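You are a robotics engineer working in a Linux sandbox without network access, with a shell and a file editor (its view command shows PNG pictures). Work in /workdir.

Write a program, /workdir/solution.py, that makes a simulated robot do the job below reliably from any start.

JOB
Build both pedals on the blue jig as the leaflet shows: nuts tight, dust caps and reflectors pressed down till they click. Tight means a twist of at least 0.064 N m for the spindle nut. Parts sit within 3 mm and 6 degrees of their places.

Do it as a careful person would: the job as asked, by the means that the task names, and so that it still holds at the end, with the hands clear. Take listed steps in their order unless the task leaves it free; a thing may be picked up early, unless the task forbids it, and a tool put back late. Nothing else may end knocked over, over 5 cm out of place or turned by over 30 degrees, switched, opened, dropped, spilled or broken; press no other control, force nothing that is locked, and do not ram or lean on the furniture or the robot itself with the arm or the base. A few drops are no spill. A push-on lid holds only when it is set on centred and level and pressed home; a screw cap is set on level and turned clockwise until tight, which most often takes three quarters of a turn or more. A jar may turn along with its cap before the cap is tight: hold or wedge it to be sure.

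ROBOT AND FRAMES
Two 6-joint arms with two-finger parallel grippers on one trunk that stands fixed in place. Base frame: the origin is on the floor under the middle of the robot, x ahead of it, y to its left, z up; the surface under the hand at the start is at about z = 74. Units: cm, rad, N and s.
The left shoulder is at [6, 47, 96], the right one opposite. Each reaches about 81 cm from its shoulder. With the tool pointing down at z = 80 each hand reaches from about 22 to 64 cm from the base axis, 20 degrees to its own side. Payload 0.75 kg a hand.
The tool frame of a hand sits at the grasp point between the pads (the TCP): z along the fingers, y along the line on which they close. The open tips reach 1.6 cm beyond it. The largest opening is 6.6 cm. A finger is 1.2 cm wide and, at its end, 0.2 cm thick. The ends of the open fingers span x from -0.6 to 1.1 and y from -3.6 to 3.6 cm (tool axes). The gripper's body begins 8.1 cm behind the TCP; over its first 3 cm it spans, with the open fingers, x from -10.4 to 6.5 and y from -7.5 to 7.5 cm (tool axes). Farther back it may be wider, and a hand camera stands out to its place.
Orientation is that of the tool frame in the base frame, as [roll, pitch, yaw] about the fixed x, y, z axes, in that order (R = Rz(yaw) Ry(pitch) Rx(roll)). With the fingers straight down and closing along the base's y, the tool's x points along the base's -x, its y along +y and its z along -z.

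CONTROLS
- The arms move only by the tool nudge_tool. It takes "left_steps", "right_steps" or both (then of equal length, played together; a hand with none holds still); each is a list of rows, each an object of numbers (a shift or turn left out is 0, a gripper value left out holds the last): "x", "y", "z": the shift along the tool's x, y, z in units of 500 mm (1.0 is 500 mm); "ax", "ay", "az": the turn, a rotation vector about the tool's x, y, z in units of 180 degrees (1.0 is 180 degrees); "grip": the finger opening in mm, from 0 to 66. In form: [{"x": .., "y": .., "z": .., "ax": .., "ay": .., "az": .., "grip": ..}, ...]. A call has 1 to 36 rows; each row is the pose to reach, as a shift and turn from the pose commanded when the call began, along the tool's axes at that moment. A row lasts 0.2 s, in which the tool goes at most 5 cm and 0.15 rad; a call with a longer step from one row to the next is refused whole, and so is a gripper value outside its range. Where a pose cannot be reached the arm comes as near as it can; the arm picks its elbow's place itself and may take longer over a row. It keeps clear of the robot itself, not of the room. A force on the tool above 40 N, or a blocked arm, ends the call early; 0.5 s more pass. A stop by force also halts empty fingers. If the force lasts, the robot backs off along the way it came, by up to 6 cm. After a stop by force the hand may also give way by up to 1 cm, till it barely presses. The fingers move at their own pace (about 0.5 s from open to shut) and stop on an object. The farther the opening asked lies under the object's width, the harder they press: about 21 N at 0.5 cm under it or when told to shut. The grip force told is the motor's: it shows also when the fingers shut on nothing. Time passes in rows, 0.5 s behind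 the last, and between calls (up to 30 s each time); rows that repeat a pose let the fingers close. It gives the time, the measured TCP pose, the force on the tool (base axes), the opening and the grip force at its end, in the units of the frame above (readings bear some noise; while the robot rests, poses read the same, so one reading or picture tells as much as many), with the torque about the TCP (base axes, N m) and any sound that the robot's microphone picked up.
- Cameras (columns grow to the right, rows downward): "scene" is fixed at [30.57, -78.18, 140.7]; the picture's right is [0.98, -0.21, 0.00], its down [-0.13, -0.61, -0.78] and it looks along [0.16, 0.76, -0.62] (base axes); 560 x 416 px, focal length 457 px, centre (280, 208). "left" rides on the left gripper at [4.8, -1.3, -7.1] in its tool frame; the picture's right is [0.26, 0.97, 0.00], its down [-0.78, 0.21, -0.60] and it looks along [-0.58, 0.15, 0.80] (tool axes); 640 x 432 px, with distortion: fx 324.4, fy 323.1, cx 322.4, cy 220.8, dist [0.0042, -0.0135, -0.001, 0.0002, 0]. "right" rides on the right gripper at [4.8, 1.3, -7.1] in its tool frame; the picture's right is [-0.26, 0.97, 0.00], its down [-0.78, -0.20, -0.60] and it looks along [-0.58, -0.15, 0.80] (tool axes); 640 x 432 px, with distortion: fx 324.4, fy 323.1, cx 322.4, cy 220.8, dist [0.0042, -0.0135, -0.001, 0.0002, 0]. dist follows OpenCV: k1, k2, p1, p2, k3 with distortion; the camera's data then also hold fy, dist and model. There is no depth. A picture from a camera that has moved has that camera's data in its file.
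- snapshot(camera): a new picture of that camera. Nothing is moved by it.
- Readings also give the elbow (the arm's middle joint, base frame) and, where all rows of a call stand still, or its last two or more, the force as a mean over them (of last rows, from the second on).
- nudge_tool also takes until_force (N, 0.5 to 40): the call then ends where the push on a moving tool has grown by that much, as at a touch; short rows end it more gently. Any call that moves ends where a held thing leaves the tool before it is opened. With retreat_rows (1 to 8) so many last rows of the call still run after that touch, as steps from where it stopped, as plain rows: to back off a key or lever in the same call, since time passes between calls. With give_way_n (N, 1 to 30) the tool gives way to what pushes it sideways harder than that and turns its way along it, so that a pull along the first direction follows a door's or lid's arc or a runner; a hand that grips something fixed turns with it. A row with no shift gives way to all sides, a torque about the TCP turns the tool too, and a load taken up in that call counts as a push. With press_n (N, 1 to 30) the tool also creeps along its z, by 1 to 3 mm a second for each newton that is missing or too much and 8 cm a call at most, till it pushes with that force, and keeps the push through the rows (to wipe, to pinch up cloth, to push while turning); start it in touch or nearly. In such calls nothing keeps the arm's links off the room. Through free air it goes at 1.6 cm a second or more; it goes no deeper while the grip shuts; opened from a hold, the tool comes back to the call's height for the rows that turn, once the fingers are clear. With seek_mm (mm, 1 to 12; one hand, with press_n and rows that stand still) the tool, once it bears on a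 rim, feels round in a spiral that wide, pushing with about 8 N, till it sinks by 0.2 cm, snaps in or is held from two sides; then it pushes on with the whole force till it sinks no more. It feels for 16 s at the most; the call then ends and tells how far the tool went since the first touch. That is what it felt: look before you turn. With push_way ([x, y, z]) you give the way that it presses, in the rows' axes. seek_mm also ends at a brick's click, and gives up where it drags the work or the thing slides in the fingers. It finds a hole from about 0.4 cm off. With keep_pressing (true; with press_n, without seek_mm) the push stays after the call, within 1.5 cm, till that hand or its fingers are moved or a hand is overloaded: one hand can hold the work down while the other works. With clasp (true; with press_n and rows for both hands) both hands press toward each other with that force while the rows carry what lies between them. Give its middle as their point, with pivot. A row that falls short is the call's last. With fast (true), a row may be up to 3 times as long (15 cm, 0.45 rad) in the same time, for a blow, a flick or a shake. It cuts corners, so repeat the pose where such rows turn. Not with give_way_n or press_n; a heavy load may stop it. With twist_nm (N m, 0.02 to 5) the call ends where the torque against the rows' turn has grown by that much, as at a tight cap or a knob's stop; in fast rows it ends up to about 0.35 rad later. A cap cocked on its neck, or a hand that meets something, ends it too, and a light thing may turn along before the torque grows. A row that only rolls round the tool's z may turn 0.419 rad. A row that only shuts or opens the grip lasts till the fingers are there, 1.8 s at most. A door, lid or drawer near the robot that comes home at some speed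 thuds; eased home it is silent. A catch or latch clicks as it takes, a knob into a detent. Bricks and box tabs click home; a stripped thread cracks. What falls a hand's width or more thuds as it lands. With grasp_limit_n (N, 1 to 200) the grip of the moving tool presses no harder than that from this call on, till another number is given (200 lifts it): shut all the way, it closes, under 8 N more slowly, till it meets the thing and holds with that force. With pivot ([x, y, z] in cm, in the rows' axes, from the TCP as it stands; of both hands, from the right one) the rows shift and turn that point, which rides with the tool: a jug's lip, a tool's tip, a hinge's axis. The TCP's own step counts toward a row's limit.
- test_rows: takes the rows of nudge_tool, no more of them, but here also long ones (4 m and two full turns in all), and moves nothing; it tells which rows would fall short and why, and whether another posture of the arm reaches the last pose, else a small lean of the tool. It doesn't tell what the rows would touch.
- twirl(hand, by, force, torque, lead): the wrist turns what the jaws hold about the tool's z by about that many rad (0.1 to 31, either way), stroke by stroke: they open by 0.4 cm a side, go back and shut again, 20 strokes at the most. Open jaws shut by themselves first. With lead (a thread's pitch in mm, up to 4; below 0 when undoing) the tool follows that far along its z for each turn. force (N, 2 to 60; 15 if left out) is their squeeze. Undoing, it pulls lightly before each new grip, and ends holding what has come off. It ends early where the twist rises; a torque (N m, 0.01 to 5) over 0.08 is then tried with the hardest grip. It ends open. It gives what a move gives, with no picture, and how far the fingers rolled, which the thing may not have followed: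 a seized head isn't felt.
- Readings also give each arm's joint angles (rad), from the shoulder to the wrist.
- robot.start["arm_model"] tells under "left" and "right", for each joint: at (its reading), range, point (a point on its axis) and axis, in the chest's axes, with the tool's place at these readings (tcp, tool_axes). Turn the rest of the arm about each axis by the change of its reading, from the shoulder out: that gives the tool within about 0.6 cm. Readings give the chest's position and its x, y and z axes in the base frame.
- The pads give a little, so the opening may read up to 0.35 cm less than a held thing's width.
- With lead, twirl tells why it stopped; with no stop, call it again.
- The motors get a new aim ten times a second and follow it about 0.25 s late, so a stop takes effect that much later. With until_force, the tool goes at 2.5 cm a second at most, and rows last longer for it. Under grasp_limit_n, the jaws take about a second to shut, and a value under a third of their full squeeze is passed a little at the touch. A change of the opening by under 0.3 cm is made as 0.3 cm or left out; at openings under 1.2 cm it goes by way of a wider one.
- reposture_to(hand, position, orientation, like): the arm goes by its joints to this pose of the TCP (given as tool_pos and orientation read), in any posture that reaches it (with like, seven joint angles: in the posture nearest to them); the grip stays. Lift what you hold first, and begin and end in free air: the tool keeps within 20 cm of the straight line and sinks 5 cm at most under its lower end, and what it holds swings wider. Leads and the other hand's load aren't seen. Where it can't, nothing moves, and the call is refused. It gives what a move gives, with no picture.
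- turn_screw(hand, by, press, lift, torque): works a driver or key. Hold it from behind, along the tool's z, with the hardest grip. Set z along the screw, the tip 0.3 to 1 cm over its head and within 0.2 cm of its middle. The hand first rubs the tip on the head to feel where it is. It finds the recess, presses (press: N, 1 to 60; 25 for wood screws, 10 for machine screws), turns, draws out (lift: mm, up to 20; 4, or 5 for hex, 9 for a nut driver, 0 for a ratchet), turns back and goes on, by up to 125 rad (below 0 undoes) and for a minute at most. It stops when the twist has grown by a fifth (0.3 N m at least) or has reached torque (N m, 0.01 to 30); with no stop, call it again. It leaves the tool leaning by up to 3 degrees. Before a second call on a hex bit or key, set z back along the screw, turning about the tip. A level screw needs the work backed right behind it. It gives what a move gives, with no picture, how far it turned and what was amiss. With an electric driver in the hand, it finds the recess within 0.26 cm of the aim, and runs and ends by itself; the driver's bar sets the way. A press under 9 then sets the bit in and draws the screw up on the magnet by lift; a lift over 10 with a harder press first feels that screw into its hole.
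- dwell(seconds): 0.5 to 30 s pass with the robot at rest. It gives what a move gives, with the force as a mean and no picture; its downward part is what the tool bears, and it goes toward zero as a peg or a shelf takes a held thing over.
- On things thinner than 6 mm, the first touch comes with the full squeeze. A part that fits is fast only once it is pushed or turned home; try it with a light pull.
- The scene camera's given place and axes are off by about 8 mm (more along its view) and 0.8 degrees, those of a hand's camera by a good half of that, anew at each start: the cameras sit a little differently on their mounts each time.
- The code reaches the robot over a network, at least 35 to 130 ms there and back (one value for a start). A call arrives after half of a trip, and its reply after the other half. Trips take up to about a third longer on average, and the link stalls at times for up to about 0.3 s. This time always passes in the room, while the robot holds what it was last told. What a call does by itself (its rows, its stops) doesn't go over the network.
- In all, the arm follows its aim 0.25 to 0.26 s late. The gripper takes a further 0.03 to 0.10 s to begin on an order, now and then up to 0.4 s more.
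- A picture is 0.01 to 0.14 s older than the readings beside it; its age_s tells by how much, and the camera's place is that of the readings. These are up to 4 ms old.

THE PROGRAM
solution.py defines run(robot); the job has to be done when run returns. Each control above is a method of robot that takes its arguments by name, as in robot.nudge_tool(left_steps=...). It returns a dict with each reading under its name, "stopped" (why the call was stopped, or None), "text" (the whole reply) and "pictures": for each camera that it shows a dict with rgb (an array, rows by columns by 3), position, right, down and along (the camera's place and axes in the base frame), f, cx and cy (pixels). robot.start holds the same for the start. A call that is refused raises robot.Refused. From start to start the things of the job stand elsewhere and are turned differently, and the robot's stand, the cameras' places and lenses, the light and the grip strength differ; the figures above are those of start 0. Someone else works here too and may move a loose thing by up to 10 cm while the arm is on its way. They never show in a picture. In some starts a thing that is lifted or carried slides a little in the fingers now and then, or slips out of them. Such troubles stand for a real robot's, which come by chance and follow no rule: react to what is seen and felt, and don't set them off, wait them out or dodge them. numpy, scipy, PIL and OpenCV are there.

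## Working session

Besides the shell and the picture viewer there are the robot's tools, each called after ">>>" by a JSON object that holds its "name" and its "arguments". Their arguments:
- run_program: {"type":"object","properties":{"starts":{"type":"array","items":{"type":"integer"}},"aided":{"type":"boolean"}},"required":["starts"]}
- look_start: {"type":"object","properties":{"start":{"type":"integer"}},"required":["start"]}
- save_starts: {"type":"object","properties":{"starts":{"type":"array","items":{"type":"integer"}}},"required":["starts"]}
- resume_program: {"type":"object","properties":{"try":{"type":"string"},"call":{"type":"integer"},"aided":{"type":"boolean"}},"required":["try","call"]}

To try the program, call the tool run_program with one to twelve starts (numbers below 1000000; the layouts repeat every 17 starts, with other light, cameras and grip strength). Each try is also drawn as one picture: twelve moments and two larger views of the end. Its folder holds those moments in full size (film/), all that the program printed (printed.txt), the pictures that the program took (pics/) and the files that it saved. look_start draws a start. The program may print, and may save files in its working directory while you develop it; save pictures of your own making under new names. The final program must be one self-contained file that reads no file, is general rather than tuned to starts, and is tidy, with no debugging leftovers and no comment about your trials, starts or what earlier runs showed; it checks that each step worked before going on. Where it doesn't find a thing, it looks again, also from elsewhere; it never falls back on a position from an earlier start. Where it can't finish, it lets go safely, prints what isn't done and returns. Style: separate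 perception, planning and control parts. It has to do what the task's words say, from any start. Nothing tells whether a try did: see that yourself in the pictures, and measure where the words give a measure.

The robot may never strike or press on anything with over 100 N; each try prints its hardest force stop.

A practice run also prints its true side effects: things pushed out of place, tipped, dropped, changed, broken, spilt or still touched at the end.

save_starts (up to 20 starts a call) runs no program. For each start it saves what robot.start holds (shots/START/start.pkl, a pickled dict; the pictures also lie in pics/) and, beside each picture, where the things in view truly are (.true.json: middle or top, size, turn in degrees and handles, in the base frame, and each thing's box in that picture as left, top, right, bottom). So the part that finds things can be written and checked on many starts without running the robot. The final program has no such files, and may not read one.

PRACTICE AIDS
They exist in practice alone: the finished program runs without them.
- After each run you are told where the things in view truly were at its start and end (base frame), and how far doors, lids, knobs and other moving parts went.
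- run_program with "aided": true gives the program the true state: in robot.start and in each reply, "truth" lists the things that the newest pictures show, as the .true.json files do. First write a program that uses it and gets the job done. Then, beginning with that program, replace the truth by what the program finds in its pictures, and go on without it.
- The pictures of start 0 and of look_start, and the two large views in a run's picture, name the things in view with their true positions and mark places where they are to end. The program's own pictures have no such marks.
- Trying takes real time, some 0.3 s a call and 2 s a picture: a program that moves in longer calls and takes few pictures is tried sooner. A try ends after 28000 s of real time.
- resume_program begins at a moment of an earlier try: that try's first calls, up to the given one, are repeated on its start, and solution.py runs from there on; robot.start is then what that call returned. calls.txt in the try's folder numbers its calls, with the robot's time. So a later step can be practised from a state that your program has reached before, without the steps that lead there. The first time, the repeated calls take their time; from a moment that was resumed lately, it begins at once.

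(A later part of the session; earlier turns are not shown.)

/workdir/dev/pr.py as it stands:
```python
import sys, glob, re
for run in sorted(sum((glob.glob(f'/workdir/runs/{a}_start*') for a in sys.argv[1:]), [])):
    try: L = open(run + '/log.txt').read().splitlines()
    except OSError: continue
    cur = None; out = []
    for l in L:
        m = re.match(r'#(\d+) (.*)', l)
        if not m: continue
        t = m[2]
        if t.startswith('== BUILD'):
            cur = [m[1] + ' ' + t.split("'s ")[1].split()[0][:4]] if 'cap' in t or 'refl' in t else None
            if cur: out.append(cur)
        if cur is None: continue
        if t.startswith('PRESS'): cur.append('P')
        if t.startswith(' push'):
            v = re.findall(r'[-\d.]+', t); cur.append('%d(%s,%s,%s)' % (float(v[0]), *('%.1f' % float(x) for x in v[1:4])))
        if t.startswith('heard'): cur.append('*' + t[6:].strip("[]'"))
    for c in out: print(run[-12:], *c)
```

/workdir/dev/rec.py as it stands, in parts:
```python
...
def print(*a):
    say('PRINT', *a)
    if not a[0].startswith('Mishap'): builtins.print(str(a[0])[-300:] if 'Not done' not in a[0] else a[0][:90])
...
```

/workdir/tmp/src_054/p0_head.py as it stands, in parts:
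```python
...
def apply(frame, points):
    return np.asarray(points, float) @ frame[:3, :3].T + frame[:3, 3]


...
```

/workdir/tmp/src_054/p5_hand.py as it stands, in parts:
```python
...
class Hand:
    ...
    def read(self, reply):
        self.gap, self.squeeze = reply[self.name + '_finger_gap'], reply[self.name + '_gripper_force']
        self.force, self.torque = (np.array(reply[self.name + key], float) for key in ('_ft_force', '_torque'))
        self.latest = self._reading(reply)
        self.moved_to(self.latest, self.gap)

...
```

```bash
cd /workdir; cat src/p6_scene.py
```

```text
# ======================================================================================
# Perception: finding the things
# ======================================================================================

PALETTE = ('table', 'wood', 'jig', 'green', 'orange', 'black', 'white')
TELLTALE = {'body': 'green', 'cap': 'black', 'seal': 'black'}
HEADED = ('spindle', 'body', 'cap', 'reflector')
BACKDROPS = {'table': 0.05, 'wood': 0.12, 'jig': 0.25, 'plate': 0.14}
TABLE_AREA = np.array([[22.0, -60.0], [92.0, 60.0]])
CELL = 0.4
FARTHEST = 74.0
SPINS = tuple(spread(0.003, [0.03, 0.03, degrees]) for degrees in (1.5, 6, 14))
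SHOVES = (spread([0.5, 0.5, 0], [0, 0, 2]), spread([1.5, 1.5, 0], [0, 0, 6]))
LEVEL, LEANING = spread([0.4, 0.4, 0.04], [1, 1, 8]), spread(0.4, 8)

# A pose that a loose part may have, with its agreement with the views, the doubt about it and how likely it is in itself.
Guess = collections.namedtuple('Guess', 'agreement pose doubt favour')


class Mishap(Exception):
    """A step went wrong; the text says how."""


def grown(mask, pixels):
    return cv2.dilate(mask.astype(np.uint8), np.ones((2 * pixels + 1,) * 2, np.uint8)) > 0


def table_grid(height):
    return np.stack(np.meshgrid(*(np.arange(low, high, CELL) for low, high in TABLE_AREA.T), [float(height)], indexing='ij'), -1)[:, :, 0]


def on_table(points):
    return np.all((points[..., :2] > TABLE_AREA[0]) & (points[..., :2] < TABLE_AREA[1]), axis=-1)


class HandView(View):
    """A picture by a hand's camera, with the colour class of each pixel and what the fingers leave free."""

    def __init__(self, picture, hand, things):
        super().__init__(picture, hand.camera, things + hand.fingers)
        self.hand, self.reading, self.gap = hand, camera_pose(picture) @ inverse(hand.mount), hand.gap
        self.recall()
        self.fit(hand.fingers)

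    def recall(self, things=None):
        """Puts the hand back, in the belief, to where it took this picture, and takes up things found since."""
        self.hand.moved_to(self.reading, self.gap)
        if things is not None:
            self.things = things + self.hand.fingers
        return self

    def free(self):
        covered = sum(self.silhouette(finger.shape.solids, finger.pose) for finger in self.hand.fingers)
        return ~grown(covered, 8)

    def classes(self):
        """Each pixel's place in the palette; the table tells the light's colour."""
        smooth = cv2.GaussianBlur(self.features, (0, 0), 0.8)
        table = self.free & (np.abs(smooth - NOMINAL[COLOUR_ID['table']]) < [0.45, 0.12, 0.17]).all(2)
        if table.mean() > 0.03:
            smooth -= (np.median(smooth[table], axis=0) - NOMINAL[COLOUR_ID['table']]) * [1, 0.6, 0.6]
        errors = [np.square(smooth - NOMINAL[COLOUR_ID[name]]) @ np.float32([0.3, 1, 1]) for name in PALETTE]
        return np.argmin(errors, axis=0).astype(np.uint8)

    def coloured(self, name):
        return self.free & (self.classes == PALETTE.index(name))

    def _backdrop(self):
        """The colour of the bare top that each pixel should show, or -1 where a known thing is in the way."""
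        expected = np.where(on_table(self.on_level(np.indices(self.size).T, TABLE)), COLOUR_ID['table'], -1)
        solids = [(thing, k, thing.pose) for thing in self.things for k in range(len(thing.shape.solids))]
        for thing, k, place in sorted(solids, key=lambda one: apply(one[2], one[0].shape.solids[one[1]])[:, 2].max()):
            solid = thing.shape.solids[k]
            expected[self.silhouette([solid], place) > 0] = -1
            if (thing.name, k) in (('tray', 0), ('jig', 0), ('jig', 1)):
                expected[self.silhouette([solid[solid[:, 2] == solid[:, 2].max()]], place) > 0] = thing.shape.colours[k]
        return expected

    def evidence(self, kind):
        """Per pixel, from 1 where a part of a kind seems to show to -1 where a bare top does; 0 where that can't be told.
        A part with no colour of its own shows by differing from the top around it by more than that top varies."""
        expected, smooth = self._backdrop(), cv2.GaussianBlur(self.features, (0, 0), 1.0)
        result = np.zeros(expected.shape, np.float32)
        for name, variation in BACKDROPS.items():
            area = self.free & ~grown(expected != COLOUR_ID[name], 3)
            if kind in TELLTALE:
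                result[area] = (2.0 * self.coloured(TELLTALE[kind])[area] - 1) * ((name, TELLTALE[kind]) != ('plate', 'black'))
            elif area.any():
                filled = np.where(area[..., None], self.rgb, np.median(self.rgb[area], axis=0).astype(np.uint8))
                change = (smooth - colour_features(cv2.medianBlur(filled, 51)))[area]
                change[:, 0] *= np.where(change[:, 0] > 0, 0.7, 0.3)
                result[area] = np.clip(2 * np.linalg.norm(change, axis=1) / variation - 2, -0.6, 1)
        return cv2.GaussianBlur(result, (0, 0), 1.0)

    def washer_offset(self, top, nut):
        """How far a washer lies beside the point where its top belongs, by the brass that shows around the nut."""
        span = np.arange(-1.5, 1.51, 0.04)
        offsets = np.stack(np.meshgrid(span, span, [0.0], indexing='ij'), -1)[:, :, 0]
        votes = 2.0 * (self.coloured('wood') | self.coloured('orange')) - 1
        votes[grown(self.silhouette(nut.shape.solids, nut.pose), 1)] = 0
        radii = np.linalg.norm(offsets, axis=2)
        votes = cv2.remap(votes, self.pixels(top + offsets).astype(np.float32), None, cv2.INTER_LINEAR)
        scores = cv2.filter2D(votes, -1, 1.0 * (radii < WASHER_RADIUS), borderType=cv2.BORDER_CONSTANT) - 20 * radii
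        return offsets[np.unravel_index(np.argmax(scores), scores.shape)]

    def shading_errors(self, spindle, rolls):
        """How badly each roll of a spindle explains the light across its shoulder: even on the flats, smooth elsewhere."""
        eye, across = apply(inverse(spindle.pose), self.camera.position), np.linspace(-0.93, 0.93, 60)
        angles = math.atan2(eye[1], eye[0]) + np.arcsin(across)
        points = np.array([[SHOULDER_RADIUS * rz(angle)[:, 0] + z * EZ for angle in angles] for z in np.linspace(1.4, 1.75, 12)])
        pixels = self.pixels(apply(spindle.pose, points)).astype(np.float32)
        light, errors = cv2.remap(self.features, pixels, None, cv2.INTER_LINEAR).mean(0), []
        for roll in rolls:
            flats = [np.clip(0.5 + (np.cos(angles - roll) * end - math.cos(HALF_FLAT)) / 0.05, 0, 1) for end in (1, -1)]
            terms = np.column_stack([*flats, np.vander(across, 5) * (1 - sum(flats))[:, None]])
            errors.append(np.sum((light - terms @ np.linalg.lstsq(terms, light, rcond=1e-4)[0]) ** 2))
        return np.log(np.array(errors) + 1e-4)


class Hunt:
    """Searches the evidence of some views for the poses of a part that agree with it best."""

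    def __init__(self, scene, part, views):
        self.shape, self.ways, self.rng = part.shape, RESTS[part.name] + LANDINGS[part.name], np.random.default_rng(0)
        self.maps = [(view, view.recall(scene.things).camera.pose, view.evidence(part.name)) for view in views]
        self.points = self.rng.permutation(part.shape.surface(part.shape.radius / 8)[len(part.shape.points):])[:70] - part.shape.middle
        self.faces = 2 / np.ptp(part.shape.points, axis=0) / np.sum(1 / np.ptp(part.shape.points, axis=0))
        self.grid = table_grid(0)
        self.grid[..., 2] = scene.level_at(self.grid.reshape(-1, 3)).reshape(self.grid.shape[:2])

    def _levels(self, points):
        cells = np.clip(np.round((points[..., :2] - TABLE_AREA[0]) / CELL), 0, np.subtract(self.grid.shape[:2], 1)).astype(int)
        return self.grid[cells[..., 0], cells[..., 1], 2]

    def _evidence(self, points):
        """For each view that may show some rows of points, its place and its evidence at them."""
        middle = points.mean((0, 1))
        for view, camera, evidence in self.maps:
            if np.ptp(points[..., 1]) > 60 or view.inside(view.project(apply(inverse(camera), middle)), -120):
                pixels = view.project(apply(inverse(camera), points)).astype(np.float32)
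                yield camera[:3, 3], cv2.remap(evidence, pixels, None, cv2.INTER_LINEAR)

    def agreement(self, middles, axes):
        """How much evidence each of many poses covers, less a toll for sinking into a top or hovering over it."""
        points = middles[:, None] + self.points @ axes.transpose(0, 2, 1)
        heights = np.sort(points[..., 2] - self._levels(points), axis=1)
        toll = np.maximum(-heights[:, 2] - 0.1, 0) * 0.3 + np.maximum(heights[:, 0] - 0.2, 0) * 0.06
        return sum(evidence.mean(1) * (np.abs(np.einsum('ij,ijk->ik', unit(middles - eye), axes)) @ self.faces)
                   for eye, evidence in self._evidence(points)) - toll

    def _seeds(self, near, within):
        """The points on or over the tops where the views agree most that something is."""
        layers = np.array([self.grid + share * self.shape.radius * EZ for share in (0.1, 0.4, 1)])
        values = np.array([cv2.blur(sum(evidence for _, evidence in self._evidence(layer)), (2, 2)) for layer in layers])
        values[:, (np.linalg.norm((self.grid - near)[..., :2], axis=2) > within) | (self.grid[..., 0] > FARTHEST)] = 0
        for _ in range(8):
            best = np.unravel_index(np.argmax(values), values.shape)
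            if values[best] < 0.25:
                return
            yield layers[best]
            values[np.linalg.norm((layers - layers[best])[..., :2], axis=3) < max(self.shape.radius * 0.7, 2)] = 0

    def _evolve(self, middles, axes, level):
        """Improves poses by ever smaller random changes, on their level or in all ways, and gives the best."""
        for size in (1, 1, 0.7, 0.5, 0.35, 0.25, 0.15):
            scores = self.agreement(middles, axes)
            best = np.argsort(-scores)[:10][np.arange(240) % 10]
            shifts, turns = self.rng.normal(size=(2, 240, 3)) * size * (np.arange(240) >= 10)[:, None]
            shifts, turns = (shifts * [1, 1, 0], turns * EZ) if level else (shifts, turns)
            middles = middles[best] + shifts * (0.3 + 0.1 * self.shape.radius)
            axes = Rotation.from_rotvec(turns * 0.25).as_matrix() @ axes[best]
        return Guess(scores.max(), pose(middles[0] - axes[0] @ self.shape.middle, axes[0]), *((LEVEL, 0) if level else (LEANING, -0.08)))

    def guesses(self, near, within):
        """The poses near a point that agree best, the best first."""
        found = []
        for seed, way in itertools.product(self._seeds(near, within), self.ways):
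            axes = Rotation.from_rotvec(np.outer(self.rng.uniform(0, 2 * math.pi, 600), EZ)).as_matrix() @ way
            middles = seed - np.einsum('ijk,ik->ij', axes, self.rng.choice(self.points, 600))
            middles[:, 2] = self._levels(middles) + apply(resting(self.shape, way, 0 * EZ), self.shape.middle)[2]
            found.append(self._evolve(middles, axes, True))
            if self._levels(middles).max() > TABLE or self._levels(seed + 2 * self.shape.radius * unit(middles - seed)).max() > TABLE:
                found.append(self._evolve(middles, axes, False))
        return sorted((guess for guess in found if guess.agreement > 0.1), key=lambda guess: -guess.agreement)

    def leads(self, near, within):
        """The best poses at a few separate spots."""
        leads = []
        for guess in self.guesses(near, within):
            if all(np.linalg.norm(apply(guess.pose - lead, self.shape.middle)[:2]) > self.shape.radius + 2 for lead in leads):
                leads.append(guess.pose)
        return leads[:3]


def best_patch(views, colour, level, patch, rim, yaws, allowed=lambda places: True):
    """The pose on the table at which a patch of a colour, with other colours in a rim round it, fits the views best.
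    Patch and rim are rectangles given by two corners."""
    grid = table_grid(level)
    votes, seen = np.zeros(grid.shape[:2]), np.zeros(grid.shape[:2])
    for view in views:
        pixels = view.recall().pixels(grid).astype(np.float32)
        visible, coloured = (cv2.remap(mask.astype(np.uint8), pixels, None, cv2.INTER_NEAREST)
                             for mask in (view.free, view.coloured(colour)))
        votes, seen = votes + 2.0 * coloured - visible, seen + visible
    span = np.arange(-62, 63) * CELL
    best = (-np.inf, None)
    for yaw in yaws:
        local = np.stack(np.meshgrid(span, span, indexing='ij'), -1) @ rz(yaw)[:2, :2]
        inner, outer = (np.all((local > corners[0]) & (local < corners[1]), axis=2) for corners in (patch, rim))
        score = cv2.filter2D(votes / (seen + 0.5), -1, 2.0 * inner - outer, borderType=cv2.BORDER_CONSTANT)
        place = np.unravel_index(np.argmax(np.where(allowed(grid), score, -np.inf)), score.shape)
        best = max(best, (score[place] / outer.sum(), pose(grid[place], rz(yaw))), key=lambda pair: pair[0])
    return best


class Part(Thing):
    """A part of a pedal. Its state is 'lost', 'free', 'held' or 'built'; a held one has a holder and a grasp.
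    Most have a home on a tray. Failures are the tool's poses at which it could not be taken."""

    def __init__(self, belief, kind):
        super().__init__(belief, kind, SHAPES[kind], None, pose(), spread(0, 0))
        self.state, self.holder, self.grasp = 'lost', None, None
        self.tray, self.home, self.failures = None, None, []

    @property
    def centre(self):
        return apply(self.pose, self.shape.middle)

    @property
    def top(self):
        return apply(self.pose, self.shape.points[:, 2].max() * EZ)

    def lose(self):
        self.attach(None)
        self.state, self.holder = 'lost', None


class Pedal:
    """One socket of the jig. A spindle rocks in it under a push, so all that is built rides on a frame that may sway."""

    def __init__(self, jig, side):
        self.side, self.body = side, None
        self.seat = Frame(jig.belief, jig, pose((0, side * SOCKET_Y, SOCKET_FLOOR)), spread(0.03, [0.4, 0.4, 0]))
        self.sway = Frame(jig.belief, self.seat, pose(), spread(0, 0))

    def rock(self, degrees, rise=0.0):
        """Expects the spindle upright and seated, give or take an angle and a height."""
        self.sway.reset(self.seat, pose(), spread([degrees / 60, degrees / 60, degrees / 30 + rise], [degrees, degrees, 0]))

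    @property
    def yaw(self):
        """The body's turn against the jig's own axes; in line with the jig it is a quarter turn."""
        return math.atan2(self.body.local[1, 0], self.body.local[0, 0])


class Scene:
    """The hands, the fixed things and the parts, as far as they are known."""

    def __init__(self, robot):
        self.robot, self.belief = robot, Belief()
        self.hands = [Hand(self.belief, name, robot.start) for name in ('left', 'right')]
        self.jig = Thing(self.belief, 'jig', jig_shape(), None, pose(), spread(0, 0))
        self.leaflet = Thing(self.belief, 'leaflet', leaflet_shape(), None, pose(), spread(0, 0))
        self.trays = {side: Thing(self.belief, 'tray', tray_shape(side), None, pose(), spread(0, 0)) for side in (1, -1)}
        self.kits = {side: [Part(self.belief, name.strip(' 12')) for name in (*TRAY_PLACES, 'body', 'cap')] for side in (1, -1)}
        self.parts = self.kits[1] + self.kits[-1]
        self.pedals = {side: Pedal(self.jig, side) for side in (1, -1)}
        self.fixed = []

    @property
    def floor(self):
        """The height over which only known things stand."""
        return TABLE if self.fixed else TABLE + 16

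    @property
    def things(self):
        return self.fixed + [part for part in self.parts if part.state != 'lost']

    def other(self, hand):
        return self.hands[1 - self.hands.index(hand)]

    def view(self, hand):
        return HandView(self.robot.snapshot(camera=hand.name)['pictures'][hand.name], hand, self.things + self.other(hand).fingers)

    @contextlib.contextmanager
    def recalling(self):
        """Lets older views be used, and afterwards puts the hands back where they are."""
        yield
        for hand in self.hands:
            hand.moved_to(hand.latest, hand.gap)

    @contextlib.contextmanager
    def imagining(self, moves):
        """Lets parts stand elsewhere for a while; each move is a part, a parent frame and a pose in it."""
        before = [(part, part.parent, part.local) for part, _, _ in moves]
        for part, parent, local in moves:
            part.parent, part.local = parent, local
        try:
            yield
        finally:
            for part, parent, local in before:
                part.parent, part.local = parent, local

    def group(self, base):
        """A fixed thing with the parts that stand in it."""
        def root(frame):
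            return root(frame.parent) if frame.parent else frame
        return [thing for thing in self.things if root(thing) is base]

    def anchor(self, view, skip=()):
        """Fits the jig and the trays with what they hold, which also tells where the hand is. A tray may have been shoved."""
        supports = []
        for base in (self.jig, *self.trays.values()):
            supports.append((view.fit([thing for thing in self.group(base) if thing not in skip]), view.count))
            if base is not self.jig and supports[-1][0] < 0.25 and view.count > 150:
                view.track(base, SHOVES, pose(apply(base.pose, base.shape.middle)), 0.65)
        return sum(support * count for support, count in supports) / (sum(count for _, count in supports) + 1)

    def lay_out(self, views):
        """Finds the jig, the trays with their parts and the leaflet in views from above; tells whether it did."""
        rough = spread([1.0, 1.0, 0.01], [0.01, 0.01, 3])
        score, place = best_patch(views, 'jig', TABLE + JIG_TOP, ((-1.8, -9.2), (1.8, 9.2)), ((-4, -12), (4, 12)),
                                  np.arange(-88, 90, 4) * DEG)
        self.jig.reset(None, shifted(place, -JIG_TOP * EZ), rough)
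        for side, tray in self.trays.items():
            found, place = best_patch(views, 'wood', TABLE + TRAY_HEIGHT, ((-11.5, -12.5), (11.5, 12.5)), ((-14, -15), (14, 15)),
                                      np.arange(-45, 46, 3) * DEG, lambda at: side * (at[..., 1] - self.jig.position[1]) > 5)
            tray.reset(None, place @ pose(-tray.shape.centres[0] * [1, 1, 0]), rough)
            score = min(score, found)
            for part, at in zip(self.kits[side], TRAY_PLACES.values()):
                yaw = {'nut': 30, 'reflector': 90}.get(part.name, 0) * DEG
                doubt = spread(0.03, 0.3) if part.name == 'reflector' else spread([0.06, 0.06, 0.02], [0.5, 0.5, 2])
                part.reset(tray, pose(np.multiply(at, [1, side, 1]), rz(yaw)), doubt)
                part.state, part.tray, part.home = 'free', tray, part.local
        if score < 0.15:
            return False
        self.fixed = [self.jig, *self.trays.values()]
        views = sorted(views, key=lambda view: -np.sum(view.coloured('wood')) - 4 * np.sum(view.coloured('jig')))
        supports = [self.anchor(view.recall(self.things)) for view in views]
        _, place = best_patch(views, 'white', TABLE, ((0, -21), (5, 21)), ((-3, -23), (5, 23)), np.arange(-30, 31, 3) * DEG,
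                              lambda at: at[..., 0] > self.jig.position[0] + 5)
        self.leaflet.reset(None, place, rough)
        self.fixed.append(self.leaflet)
        for view in views:
            view.recall(self.things).fit([self.leaflet])
        return np.median(supports) > 0.5

    def level_at(self, points):
        """The height of the table, tray or jig under each point."""
        levels = np.full(len(points), TABLE)
        for thing, solid in ((self.trays[1], 0), (self.trays[-1], 0), (self.jig, 0), (self.jig, 1)):
            corners, local = thing.shape.solids[solid], apply(inverse(thing.pose), points)
            over = np.all((local > corners.min(0))[:, :2] & (local < corners.max(0))[:, :2], axis=1)
            levels[over] = thing.position[2] + corners[:, 2].max()
        return levels

    def _fit_guess(self, part, guess, views):
        """Fits a guess to the views that show most of it; gives the mean support and how like the part it looks."""
        part.reset(None, guess.pose, guess.doubt)
        areas = [np.sum(view.recall().silhouette(part.shape.solids, guess.pose) & view.free) for view in views]
        fits = [(view.recall(self.things + [part]).fit([part], 0.3), view.count, view.likeness(part, self.belief.zero()))
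                for view in (views[k] for k in np.argsort(areas)[::-1][:3] if areas[k] > 0.15 * max(areas))]
        supports, counts, likenesses = np.reshape(fits, (-1, 3)).T
        return np.array([supports, likenesses]) @ counts / max(counts.sum(), 1) * (counts.sum() >= 14)

    def spot(self, part, views, near=np.zeros(3), within=np.inf):
        """Looks for a loose part as it lay last, in its holder and among what the views leave unexplained.
        Tells whether it was found. One view alone tells little of depth, so there the last pose is favoured.
        A part that is alike at both ends is taken to face up, or else toward the robot."""
        def merit(guess):
            with self.belief.trying():
                support, likeness = self._fit_guess(part, guess, views)
                agreement = hunt.agreement(part.centre[None], part.pose[None, :3, :3])[0]
            return (support + 0.6 * likeness + 0.6 * agreement / scale + guess.favour) * (support > 0.5)

        last, part.state = part.pose, 'lost'
        hunt = Hunt(self, part, views)
        guesses = hunt.guesses(near, within)
        scale = max([0.5] + [guess.agreement for guess in guesses])
        guesses = [guess for guess in guesses[:7] if guess.agreement > 0.4 * scale]
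        if on_table(last[:3, 3]) and last[2, 3] < TABLE + 6:
            guesses.append(Guess(0, last, LEVEL, 0.15 * (len(views) == 1)))
        guesses += [guess._replace(pose=flipped(part.shape, guess.pose)) for guess in guesses if part.name in HEADED]
        if part.tray and np.linalg.norm(((home := part.tray.pose @ part.home)[:3, 3] - near)[:2]) < within:
            guesses.append(Guess(0, home, LEVEL, 0))
        merits = [merit(guess) for guess in guesses]
        if max(merits, default=0) <= 0:
            return False
        self._fit_guess(part, guesses[np.argmax(merits)], views)
        if part.name not in HEADED and part.axis @ (EZ - EX / 2) < 0:
            part.local = part.local @ pose(2 * part.shape.middle, INVERTED)
        if part.name == 'spindle':
            self.find_flats(part, views)
        part.state = 'free'
        return True

    @staticmethod
    def find_flats(spindle, views):
        """Rolls a spindle about its axis to where some views show its flats."""
        rolls = np.arange(-90, 90, 2) * DEG
        errors = sum(view.recall().shading_errors(spindle, rolls) for view in views)
        spindle.local = spindle.local @ pose(axes=rz(rolls[np.argmin(errors + 0.01 * np.abs(rolls))]))

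    @staticmethod
    def confirms(view, part):
        """Whether a view shows a part where it is thought to be, by its edges and its colours.
        The collar under a seal has the same edges and mirrors dark things, so a seal has to show more clearly."""
        return view.fit([part]) * view.presence(part) > (0.6 if part.name == 'seal' else 0.22)

    def follow_spin(self, view, body):
        """Fits a body that may have turned on its spindle. If it has turned far, the green in the view tells how far."""
        def overlap(by):
            covered = (view.silhouette(body.shape.solids, body.pose @ pose(axes=rz(by))) > 0) & clear
            return 2 * np.sum(covered & view.coloured('green')) - np.sum(covered)

        if view.track(body, SPINS, body.pose, 0.55) < 0.55:
            before, clear = body.local, view.free.copy()
            for other in self.things:
                if other.name == 'body' and other is not body:
                    clear &= view.silhouette(other.shape.solids, other.pose) == 0
            body.local = before @ pose(axes=rz(max(np.arange(-90, 90, 5) * DEG, key=overlap)))
            if view.track(body, SPINS[1:], body.pose, 0.55) < 0.55:
                body.local = before

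    def check_loose(self, view, skip):
        """Gives up the places of loose parts that should show in a view and don't: they have been moved."""
        for part in self.parts:
            if part.state == 'free' and part.parent is None and part is not skip and part.name in TELLTALE:
                if view.fit([part]) < 0.3 and view.count > 45:
                    part.lose()
```

```bash
cd /workdir; head -c 1500 runs/054_start189/calls.txt; echo; ls runs/054_start189/pics | wc -l; ls runs/054_start189/pics | head -n 6; du -sh runs/054_start189; df -h /workdir | tail -n 1; cat dev/rerun.py | head -n 30; cat dev/res.sh; cat dev/stop_on.py; cat dev/drop2.py dev/dragtest.py
```

```text
1 3.1 s nudge_tool
2 6.4 s nudge_tool
3 9.2 s nudge_tool
4 9.3 s snapshot
5 11.8 s nudge_tool
6 11.8 s snapshot
7 14.0 s nudge_tool
8 14.0 s snapshot
9 16.1 s nudge_tool
10 16.2 s snapshot
11 18.4 s nudge_tool
12 18.5 s snapshot
13 20.6 s nudge_tool
14 20.7 s snapshot
15 23.8 s nudge_tool
16 26.7 s nudge_tool
17 26.8 s snapshot
18 29.3 s nudge_tool
19 29.4 s snapshot
20 31.6 s nudge_tool
21 31.7 s snapshot
22 33.9 s nudge_tool
23 34.0 s snapshot
24 36.2 s nudge_tool
25 36.3 s snapshot
26 38.5 s nudge_tool
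27 38.5 s snapshot
28 71.3 s nudge_tool
29 77.4 s nudge_tool
30 77.5 s snapshot
31 84.9 s nudge_tool
32 85.0 s snapshot
33 86.7 s nudge_tool
34 86.8 s snapshot
35 88.5 s nudge_tool
36 89.3 s nudge_tool
37 90.1 s nudge_tool
38 90.9 s nudge_tool
39 90.9 s snapshot
40 92.2 s nudge_tool
41 93.4 s nudge_tool
42 95.2 s nudge_tool
43 95.5 s snapshot
44 102.6 s nudge_tool
45 102.7 s snapshot
46 105.3 s nudge_tool
47 106.1 s nudge_tool
48 106.9 s nudge_tool
49 108.1 s nudge_tool
50 109.2 s nudge_tool
51 110.2 s nudge_tool
52 112.2 s nudge_tool
53 112.3 s snapshot
54 121.2 s nudge_tool
55 121.3 s snapshot
56 124.7 s nudge_tool
57 124.8 s snapshot
58 127.1 s nudge_tool
59 127.2 s snapshot
60 129.7 s nudge_tool
61 130.4 s nudge_tool
62 130.5 s snapshot
63 132.5 s nudge_tool
64 133.3 s nudge_tool
65 134.1 s nudge_tool
66 134.9 s nudge_tool
67 135.7 s nudge_tool
68 136.5 s nudge_tool
69 137.7 s nudge_tool
70 139.5 s nudge_tool
71 139.6 s snapshot
72 143.6 s nudge_tool
73 143.6 s snapshot

866
000_left.json
000_left.png
000_right.json
000_right.png
000_scene.json
000_scene.png
212M	runs/054_start189
/dev/vda        252G   19G   63G  24% /
"""re.py RUN_startK ck last extra.py [-src]: replays a run from a checkpoint up to a call, with extra code; -src takes the present source"""
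import sys, os, glob, pickle, copy, cv2
RUN = '/workdir/runs/' + sys.argv[1]; EXTRA = open(sys.argv[4]).read(); os.makedirs('/workdir/tmp/re', exist_ok=True); os.chdir('/workdir/tmp/re')
if os.path.exists('log.txt'): os.remove('log.txt')
exec(compile(''.join(open(f).read() for f in sorted(glob.glob('/workdir/src/p*.py')) + ['/workdir/dev/rec.py']) if '-src' in sys.argv else open(RUN + '/solution.py').read(), 'solution.py', 'exec'))
calls = {}; f = open(RUN + '/calls.pkl', 'rb')
while True:
    try: c = pickle.load(f); calls[c[0]] = c
    except EOFError: break
pngs = sorted((p for p in glob.glob(RUN + '/pics/*.png') if not os.path.basename(p).startswith('000')), key=lambda p: int(os.path.basename(p).split('_')[0]))
shots = dict(zip([n for n, c in calls.items() if c[1] == 'snapshot'], pngs))
class Refused(Exception): pass
class Replay:
    Refused, start = Refused, None
    def __getattr__(s, name):
        if name.startswith('__'): raise AttributeError(name)
        def call(**kw):
            n = REC.count + 1
            if n not in calls or n > int(sys.argv[3]): raise Halt
            if calls[n][1] != name:
                if name == 'reposture_to': raise Refused
                builtins.print('diverged at', n, name, calls[n][1]); raise Halt
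            r = copy.deepcopy(calls[n][3])
            for p in r['pictures'].values(): p['rgb'] = cv2.imread(shots[n])[..., ::-1].copy()
            return r
        return call
first = max(k for k in (int(os.path.basename(p)[:-4]) for p in glob.glob(RUN + '/ck/*.pkl')) if k <= int(sys.argv[2]))
REC = Recorder(Replay(), first); job = restore(f'{RUN}/ck/{first}.pkl', REC)
checkpoint = lambda *a: None
instrument(); P = builtins.print
#!/bin/bash
# res.sh RUN CALL [files]: build a solution that resumes from a checkpoint
d=$(ls -d /workdir/runs/$1* | tail -1); [ -f $d/ck/$2.pkl ] || echo "NO CHECKPOINT"; echo "RESUME='$d/ck/$2.pkl'" > /workdir/tmp/resume.py; shift; shift; /workdir/mk.sh /workdir/tmp/resume.py "$@"
def prepare(job):
    seen = []
    inner = Mishap.__init__
    def m(s, *a):
        inner(s, *a); seen.append(a)
    Mishap.__init__ = m
    def stop(*a):
        if len(seen) >= globals().get('MAX_MISHAPS', 8) or REC.clock > globals().get('MAX_CLOCK', 3300): raise Halt
    hook(Job, 'build', before=stop)
def prepare(job):
    """practice of the recovery: reflectors are let go once near their pedal"""
    seed = int(abs(job.robot.start['left_tool_pos'][0] * 1e4 + job.robot.start['pictures']['left']['f'] * 1e3)); rng = np.random.default_rng(seed); side = 1 if seed % 2 else -1
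    dropped = set()
    def some(r, j): j.places = [p for p in j.places if p.pedal.side == side and p.kind not in ('washer', 'nut', 'cap')]
    hook(Job, 'explore', after=some)
    Job.straighten = lambda j, pedal: None
    inner = Worker.insert
    def insert(w, place, goal):
        if place.part not in dropped and place.end:
            dropped.add(place.part); part = place.part
            path = w.planner.route(w.hand, place.pose(place.fit.entry + 1.6, place.yaw_of(goal)) @ inverse(part.local), w.hand.gap, part)
            k = int(rng.integers(len(path) // 3, max(2, len(path) - 2)))
            w.arm.follow(path[:k]); w.arm.follow(path[k:k + 2], grip=part.grasp.width + 1); w.arm.grip(part.grasp.width + 2)
            say('DROP', where(part), k, len(path)); w.load_gap = 99; w._check(False)
        inner(w, place, goal)
    Worker.insert = insert
    def stop(*a):
        if REC.clock > 1700: raise Halt
    hook(Job, 'build', before=stop); hook(Job, 'find', before=stop)
def prepare(job):
    def go(r, j):
        for kind in ('reflector', 'washer', 'spindle', 'cap', 'outer bearing'):
            place = next(p for p in j.places if p.kind == kind); part = place.part
            try:
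                if part.parent is not None:
                    pl = place if kind != 'reflector' else None
                    if pl is None:
                        place = Place(place.pedal, 'reflector', part, 0); place.fit = FITS['reflector']
                    j.bring(place, True)
                a = part.centre
                pts = [j.planner.touches(part)[0]]
                _, hand, tool = pts[0]
                shift = -4 * unit(tool[:3, 2] * [1, 1, 0]) if kind != 'spindle' else 4 * unit(part.axis * [1, 1, 0])
                inner = j.workers[hand].arm.follow
                def follow(*x, **k):
                    r = inner(*x, **k); say('   F', hand.force, hand.tool.pose[:3, 3]); return r
                j.workers[hand].arm.follow = follow
                j.use(hand).drag(part, tool, shift); del j.workers[hand].arm.follow
                j.find(part)
                print(kind, 'aim', shift[:2].round(1), 'went', (part.centre - a)[:2].round(1)); builtins.print(kind, 'aim', shift[:2].round(1), 'went', (part.centre - a)[:2].round(1))
            except Mishap as m: builtins.print(kind, m); j.empty_hands()
        raise Halt
    hook(Job, 'explore', after=go)
```

```bash
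cd /workdir; for d in runs/051_start* runs/054_start*; do echo "$(basename $d): $(grep -E "MISHAP|STOP" $d/log.txt | grep -v "neither hand" | awk '{n=$1; $1=""; if ($0!=p) printf "%s%s;", n, substr($0,1,60); p=$0}' | sed 's/MISHAP the//g; s/STOP stopped in//g' | cut -c1-330)"; done; python dev/pr.py 054 | cut -c1-220
```

```text
051_start166: 
051_start167: 
051_start168: #294  fingers missed the body;#318  row 3 (left hand): the held thing left the ;#319  body has left the fingers;#803  row 8 (left hand): the held thing left the ;
051_start169: #1365  reflector is not in its place;#1385 MISHAP no grasp takes the reflector to its place;
051_start170: 
051_start171: 
051_start172: 
051_start173: 
051_start174: 
051_start175: #53  row 32 (left hand): the arm was blocked; th;#54  spindle has left the fingers;#104  fingers missed the spindle;#454  row 3 (right hand): the held thing left the;#455  body has left the fingers;
051_start176: #1158  cap does not go in;
051_start177: #324  row 6 (left hand): the held thing left the ;#325  body has left the fingers;#1451  reflector is not in its place;#1472 MISHAP no grasp takes the reflector to its place;#1735  reflector is not in its place;#1754 MISHAP no grasp takes the reflector to its place;
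054_start178: #835  row 6 (right hand): the held thing left the;#1372  cap is not in its place;#1390  fingertips slid off the cap;#1512  row 9 (right hand): the force on the tool p;#1528  row 11 (right hand): the force on the tool ;#1532  cap does not click;#1546  row 10 (right hand): the force on the tool ;#1562  row 10 (right hand): the for
054_start179: 
054_start180: 
054_start181: 
054_start182: 
054_start183: #354  row 6 (right hand): the held thing left the;#355  body has left the fingers;#374  body lies out of reach;#374 MISHAP no grasp takes the body to its place;#391  body lies out of reach;#391 MISHAP no grasp takes the body to its place;#408  body lies out of reach;#408 MISHAP no grasp takes the body to its place;#424  body lie
054_start184: 
054_start185: 
054_start186: #419  row 7 (right hand): the held thing left the;#420  body has left the fingers;
054_start187: #1129  row 9 (left hand): the held thing left the ;#1130  cap has left the fingers;#1170  cap was not found;
054_start188: 
054_start189: #583  washer is not in its place;#689  washer is no longer there;#705 MISHAP no grasp takes the washer to its place;#781  washer was not found;#888  washer lies out of reach;#888 MISHAP no grasp takes the washer to its place;#971  washer was not found;
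054_start178 1296 cap
054_start178 1372 cap P 16(3.9,-7.0,-4.2) *thud
054_start178 1392 cap P 16(0.2,-1.6,-2.0) 24(0.8,-2.0,-2.4) 32(0.8,-2.9,-1.8) 40(2.1,-1.2,-1.4) 48(3.8,-1.6,-0.2) P 16(-0.7,-0.1,-0.2) 24(-0.5,0.3,-0.3) 32(-0.9,-0.0,-0.3) 40(-1.3,-0.2,0.3)
054_start178 1532 cap P 16(-1.1,-1.3,-0.2) 24(-0.8,-1.4,-0.5) 32(-0.0,-0.5,0.1) 40(0.3,-0.9,0.8) P 16(-0.1,-0.5,0.0) 24(-0.6,-0.8,0.0) 32(-1.1,-1.4,-0.1) 40(0.3,0.1,0.8)
054_start178 1566 cap P 16(0.4,-1.8,-1.1) 24(1.4,-2.0,-1.4) 32(3.3,-4.1,-2.1) 40(8.7,-10.1,-2.7)
054_start178 1586 cap P 16(5.5,-10.5,-9.4)
054_start178 1606 cap P *snap 16(-0.5,0.3,-1.4)
054_start178 1653 refl
054_start178 1673 refl P *snap 16(-0.9,-1.1,-1.0)
054_start178 1730 refl P *snap 16(-0.4,0.8,-1.8)
054_start179 1111 cap P 16(-0.5,0.2,-0.4) *snap 24(-0.6,-0.1,-1.5)
054_start179 1157 cap P 16(-0.4,-0.5,-0.2) *snap 24(-0.3,-0.7,-1.1)
054_start179 1203 refl P *snap 16(0.3,0.7,-1.6)
054_start179 1257 refl P *snap 16(-0.3,0.1,-1.5)
054_start179 1309 refl P *snap 16(0.6,0.3,-1.3)
054_start179 1370 refl P *snap 16(0.3,-0.3,-1.3)
054_start180 1106 cap P *snap 16(0.1,0.4,-1.2)
054_start180 1173 cap P 16(-0.4,-1.2,-0.7) *snap 24(-1.6,-1.6,-1.5)
054_start180 1219 refl P *snap 16(-0.4,0.2,-1.3)
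054_start180 1283 refl P *snap 16(0.0,0.8,-1.6)
054_start180 1336 refl P *snap
054_start180 1395 refl P *snap 16(-1.0,-1.4,-1.7)
054_start181 1014 cap P *snap 16(0.2,1.2,-1.6)
054_start181 1063 cap P *snap 16(-0.2,-0.1,-1.4)
054_start181 1119 refl P *snap 16(0.0,1.0,-2.2)
054_start181 1180 refl P *snap 16(-0.7,0.9,-2.0)
054_start181 1242 refl P *snap 16(0.5,0.5,-1.4)
054_start181 1298 refl P *snap 16(0.0,0.9,-1.1)
054_start182 1091 cap P *snap 16(-0.4,0.7,-1.3)
054_start182 1152 cap P *snap 16(-0.2,-0.3,-1.3)
054_start182 1206 refl P *snap 16(-0.2,0.5,-1.9)
054_start182 1268 refl P *snap 16(-0.4,1.2,-1.1)
054_start182 1333 refl P *snap 16(-0.8,0.2,-2.4)
054_start182 1396 refl P *snap 16(-0.4,-0.2,-1.2)
054_start183 798 cap P *snap 16(-1.2,0.8,-1.4)
054_start183 870 refl P *snap 16(-0.8,1.1,-1.4)
054_start183 933 refl P *snap 16(-0.7,-0.0,-1.8)
054_start184 976 cap P 16(-0.2,0.4,-0.1) *snap 24(-0.5,0.8,-1.4)
054_start184 1023 cap P *snap 16(-1.1,-0.2,-1.1)
054_start184 1067 refl P *snap 16(0.7,0.7,-1.6)
054_start184 1130 refl P *snap 16(0.0,0.2,-1.5)
054_start184 1188 refl P *snap 16(-0.2,-0.2,-1.6)
054_start184 1238 refl P *snap 16(-0.8,-0.7,-1.8)
054_start185 1011 cap P *snap 16(-1.0,0.4,-1.2)
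054_start185 1059 cap P *snap 16(-0.9,-0.3,-1.4)
054_start185 1118 refl P *snap 16(-0.3,0.3,-1.3)
054_start185 1172 refl P *snap 16(-0.2,0.9,-1.3)
054_start185 1226 refl P *snap 16(-0.7,0.7,-1.6)
054_start185 1286 refl P *snap 16(-0.3,-0.8,-2.4)
054_start186 1112 cap P 16(-0.5,0.7,0.2) *snap 24(-0.5,0.8,-1.1)
054_start186 1203 cap P *snap 16(-0.4,-0.7,-1.0)
054_start186 1252 refl P *snap 16(-1.6,0.4,-1.7)
054_start186 1319 refl P *snap 16(-0.9,2.2,-2.6)
054_start186 1371 refl P *snap 16(-1.6,-1.9,-1.9)
054_start186 1431 refl P *snap
054_start187 1113 cap *thud
054_start187 1130 cap
054_start187 1170 cap
054_start187 1211 cap
054_start187 1242 cap
054_start187 1275 cap
054_start187 1308 cap P *snap 16(-0.0,-0.9,-1.5)
054_start187 1402 refl P *snap 16(-0.6,0.1,-1.5)
054_start187 1496 refl P *snap 16(-0.2,-1.8,-1.6)
054_start188 1115 cap P 16(-0.3,0.2,-0.3) *snap 24(-0.9,-0.2,-1.0)
054_start188 1161 cap P 16(0.0,-0.1,-0.5) *snap 24(-0.3,-0.9,-1.5)
054_start188 1230 refl P *snap 16(-0.5,-0.8,-1.5)
054_start188 1294 refl P *snap 16(0.7,0.7,-1.7)
054_start188 1354 refl P *snap 16(-0.8,0.1,-1.8)
054_start188 1420 refl P *snap 16(-0.7,-1.7,-1.5)
054_start189 1276 cap P *snap 16(-1.5,1.3,-1.4)
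054_start189 1404 refl P *snap 16(0.1,-0.5,-1.3)
```

```bash
cd /workdir; cat > tmp/t21.py <<'EOF'
import sys, re, glob, numpy as np
from scipy.spatial.transform import Rotation as R
kind = sys.argv[1]
for run in sys.argv[2:]:
  for d in sorted(glob.glob(f'/workdir/runs/{run}_start*')):
    L = open(d + '/log.txt').read().splitlines(); cur = None; rec = None; plan = ''
    for l in L:
        if '== BUILD' in l or '== FORW' in l: cur = l.split(' t=')[0].endswith(kind)
        if not cur: continue
        if ' plan ' in l: plan = l
        if ' PICK ' in l: rec = dict(plan=re.sub(r' +', ' ', re.search(r'pt .*? at', plan)[0]), T=[], gap='')
        if rec is None: continue
        if 'grip 0 gap' in l and not rec['gap']: rec['gap'] = ' '.join(l.split()[4:7])
        m = re.search(r'track %s [\d.]+/\d+ \(array\(\[(.*?)\]\), array\(\[(.*?)\]\)' % kind, l)
        if m: rec['T'].append([np.array(eval(m[1])), R.from_rotvec(np.radians(eval(m[2])))])
        end = 'OUT' if 'left the fingers' in l and 'MISHAP' in l else 'ok' if ' feel ' in l or re.search(r' grip [1-9]', l) and rec['T'] else None
        if end:
            s = ''
            if len(rec['T']) > 1:
                pt = np.array([float(x) for x in re.search(r'\[(.*?)\]', rec['plan'])[1].split()])
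                (p0, r0), (p1, r1) = rec['T'][0], rec['T'][-1]
                a, b = p0 + r0.apply([0, 0, pt[2]]), p1 + r1.apply([0, 0, pt[2]])
                s = 'slid %.2f turn %.1f' % (np.linalg.norm(a - b), np.degrees((r0.inv() * r1).magnitude()))
                if end == 'ok' and np.linalg.norm(a - b) < 0.12: rec = None; n_ok = globals().get('n_ok', 0) + 1; continue
            print(d.split('/')[-1], end, rec['plan'], rec['gap'], s); rec = None
print('quiet', n_ok)
EOF
python tmp/t21.py body 044 047 049 050 051 054
```

```text
044_start122 ok pt [0. 0. 8.] skew 0 way 0 az -34 lean 40 at 2.05 N 26.1 slid 0.46 turn 1.4
044_start125 ok pt [0. 0. 8.] skew 20 way 0 az -65 lean 47 at 2.03 N 33.0 slid 0.72 turn 1.6
044_start125 ok pt [0. 0. 8.] skew 0 way 0 az 32 lean 33 at 2.03 N 33.0 slid 0.62 turn 0.2
044_start127 OUT pt [0. 0. 8.] skew 10 way 0 az 4 lean 40 at 2.04 N 33.4 
049_start142 ok pt [0. 0. 8.] skew 20 way 0 az -65 lean 47 at 2.04 N 33.1 slid 0.51 turn 1.3
049_start147 OUT pt [0. 0. 8.] skew 0 way 0 az -67 lean 40 at 2.04 N 33.2 
049_start147 OUT pt [0. 0. 5.7] skew 0 way 0 az 30 lean 34 at 2.0 N 31.9 
049_start149 ok pt [0. 0. 8.] skew 0 way 0 az -56 lean 40 at 2.02 N 33.1 slid 0.21 turn 0.8
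050_start158 OUT pt [0. 0. 8.] skew 0 way 0 az -31 lean 40 at 2.03 N 32.9 
050_start158 ok pt [0. 0. 0.2] skew 0 way 0 az 58 lean 36 at 2.5 N 33.4 slid 0.19 turn 14.5
050_start158 ok pt [0. 0. 8.65] skew 0 way 0 az 80 lean -38 at 1.98 N 33.0 slid 0.14 turn 3.9
050_start159 ok pt [0. 0. 8.] skew 0 way 0 az 33 lean 33 at 2.04 N 24.3 slid 0.38 turn 0.2
050_start161 ok pt [0. 0. 8.] skew 0 way 0 az -13 lean 26 at 2.04 N 29.1 slid 0.57 turn 1.2
050_start164 ok pt [0. 0. 8.] skew 0 way 0 az 59 lean 40 at 2.03 N 32.8 slid 0.38 turn 1.1
051_start167 ok pt [0. 0. 8.] skew 10 way 0 az -63 lean 40 at 2.03 N 26.4 slid 0.17 turn 3.2
051_start167 ok pt [-2.6 0. 7.9] skew 10 way 0 az 48 lean 32 at 2.03 N 27.1 slid 0.22 turn 2.2
051_start172 ok pt [0. 0. 8.] skew 0 way 0 az -74 lean 40 at 2.05 N 27.2 slid 0.45 turn 1.4
051_start174 ok pt [0. 0. 8.] skew 0 way 0 az 47 lean 40 at 2.04 N 33.0 slid 0.58 turn 0.9
051_start175 OUT pt [0. 0. 8.65] skew 0 way 0 az 91 lean -38 at 1.97 N 32.8 
051_start177 OUT pt [0. 0. 8.] skew 0 way 0 az -73 lean 40 at 2.03 N 33.6 
054_start183 OUT pt [0. 0. 8.65] skew 0 way 0 az 46 lean 61 at 1.95 N 27.3 
054_start185 ok pt [0. 0. 8.65] skew 0 way 0 az 36 lean 45 at 1.93 N 33.0 slid 0.18 turn 8.5
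054_start186 OUT pt [0. 0. 8.] skew 0 way 0 az 34 lean 40 at 2.01 N 33.1 
quiet 123
```

```bash
cd /workdir; for k in spindle seal "inner bearing" "outer bearing" washer nut cap reflector; do echo "== $k"; python tmp/t21.py "$k" 047 049 050 051 054 | awk '{print}' | cut -c1-120 | tail -n 14; done 2>&1 | head -n 90; for d in runs/0{44,47,49,50,51,54}_start*; do grep -m1 "grip 0 gap" $d/log.txt | awk '{printf "%d ", $7}'; done
```

```text
== spindle
049_start150 ok pt [0. 0. 4.2] skew 0 way 0 az -19 lean 42 at 1.08 N 24.7 slid 0.28 turn 2.2
050_start157 ok pt [0. 0. 4.2] skew 0 way 0 az -75 lean 35 at 1.1 N 28.0 slid 0.24 turn 1.7
050_start159 ok pt [0. 0. 4.2] skew 0 way 0 az 8 lean 42 at 1.09 N 24.0 slid 0.31 turn 1.5
051_start176 ok pt [0. 0. 4.2] skew 0 way 0 az 8 lean 35 at 1.08 N 24.4 slid 0.55 turn 8.7
quiet 113
== seal
049_start146 OUT pt [0. 0. 0.15] skew 0 way 0 az -58 lean 33 at 2.14 N 8.2 
049_start147 ok pt [0. 0. 0.15] skew 0 way 0 az -86 lean 33 at 2.08 N 9.7 slid 0.24 turn 1.7
049_start147 ok pt [0. 0. 0.15] skew 0 way 0 az -25 lean 33 at 2.08 N 6.4 slid 0.21 turn 0.3
054_start185 ok pt [0. 0. 0.15] skew 0 way 0 az 25 lean 33 at 2.15 N 7.7 slid 0.13 turn 0.2
quiet 113
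== inner bearing
047_start137 ok pt [0. 0. 0.25] skew 0 way 0 az -53 lean 33 at 1.93 N 33.0 slid 0.23 turn 0.4
050_start154 ok pt [0. 0. 0.25] skew 0 way 0 az 36 lean 34 at 1.9 N 33.4 slid 0.13 turn 0.6
051_start166 ok pt [0. 0. 0.25] skew 0 way 0 az -49 lean 33 at 1.93 N 26.1 slid 0.39 turn 0.9
051_start173 ok pt [0. 0. 0.25] skew 0 way 0 az 40 lean 33 at 1.9 N 33.2 slid 0.24 turn 0.4
054_start181 ok pt [0. 0. 0.25] skew 0 way 0 az 54 lean 34 at 1.92 N 20.7 slid 0.15 turn 1.1
054_start187 ok pt [0. 0. 0.25] skew 0 way 0 az -48 lean 33 at 1.92 N 25.7 slid 0.15 turn 0.8
quiet 110
== outer bearing
quiet 115
== washer
quiet 115
== nut
051_start174 ok pt [0. 0. 0.3] skew 0 way 0 az 44 lean -33 at 1.22 N 33.2 slid 0.30 turn 3.1
quiet 112
== cap
049_start142 ok pt [0. 0. 1.1] skew 0 way 0 az 78 lean 12 at 2.55 N 19.4 slid 0.24 turn 7.2
049_start143 ok pt [0. 0. 1.1] skew 0 way 0 az 114 lean -34 at 2.53 N 19.8 slid 0.16 turn 1.5
049_start144 ok pt [0. 0. 1.5] skew 0 way 0 az 38 lean -39 at 2.51 N 19.2 slid 0.18 turn 0.9
050_start160 ok pt [0. 0. 1.1] skew 0 way 0 az -120 lean -33 at 2.54 N 22.2 slid 0.14 turn 0.9
051_start176 ok pt [0. 0. 1.5] skew 0 way 0 az 10 lean -29 at 2.46 N 21.5 slid 0.53 turn 4.2
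054_start187 OUT pt [0. 0. 1.1] skew 0 way 0 az -111 lean -33 at 2.5 N 19.8 
quiet 124
== reflector
054_start182 ok pt [0. 0. 3.2] skew 0 way 0 az -4 lean 30 at 0.38 N 32.6 slid 0.16 turn 3.1
054_start182 ok pt [0. 0. 3.2] skew 0 way 0 az -13 lean 36 at 0.38 N 33.1 slid 0.13 turn 2.9
054_start183 ok pt [0. 0. 3.2] skew 0 way 0 az -1 lean 30 at 0.39 N 27.6 slid 0.16 turn 1.2
054_start184 ok pt [0. 0. 3.2] skew 0 way 0 az -10 lean 30 at 0.38 N 33.1 slid 0.13 turn 3.1
054_start184 ok pt [0. 0. 3.2] skew 0 way 0 az 180 lean 36 at 0.38 N 33.6 slid 0.21 turn 2.9
054_start185 ok pt [0. 0. 3.2] skew 0 way 0 az 25 lean 30 at 0.38 N 32.5 slid 0.30 turn 2.4
054_start185 ok pt [0. 0. 3.2] skew 0 way 0 az -1 lean 24 at 0.38 N 33.3 slid 0.13 turn 2.4
054_start186 ok pt [0. 0. 3.2] skew 0 way 0 az -16 lean 24 at 0.38 N 32.8 slid 0.13 turn 1.2
054_start186 ok pt [0. 0. 3.2] skew 0 way 0 az 5 lean 30 at 0.38 N 32.7 slid 0.14 turn 1.7
054_start188 ok pt [0. 0. 3.2] skew 0 way 0 az 16 lean 36 at 0.4 N 23.3 slid 0.13 turn 2.1
054_start188 ok pt [0. 0. 3.2] skew 0 way 0 az -4 lean 30 at 0.4 N 22.8 slid 0.14 turn 0.6
054_start188 ok pt [0. 0. 3.2] skew 0 way 0 az -4 lean 30 at 0.4 N 23.4 slid 0.18 turn 1.9
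054_start189 ok pt [0. 0. 3.2] skew 0 way 0 az 6 lean 30 at 0.4 N 25.2 slid 0.14 turn 2.0
quiet 110
26 33 33 32 19 33 21 25 28 20 33 33 32 25 33 32 18 24 33 33 32 19 32 33 33 33 19 32 24 25 27 33 19 20 33 28 33 23 21 28 26 26 33 24 25 26 25 23 21 19 21 33 33 32 25 18 29 23 32 21 19 27 33 32 33 26 23 22 
```

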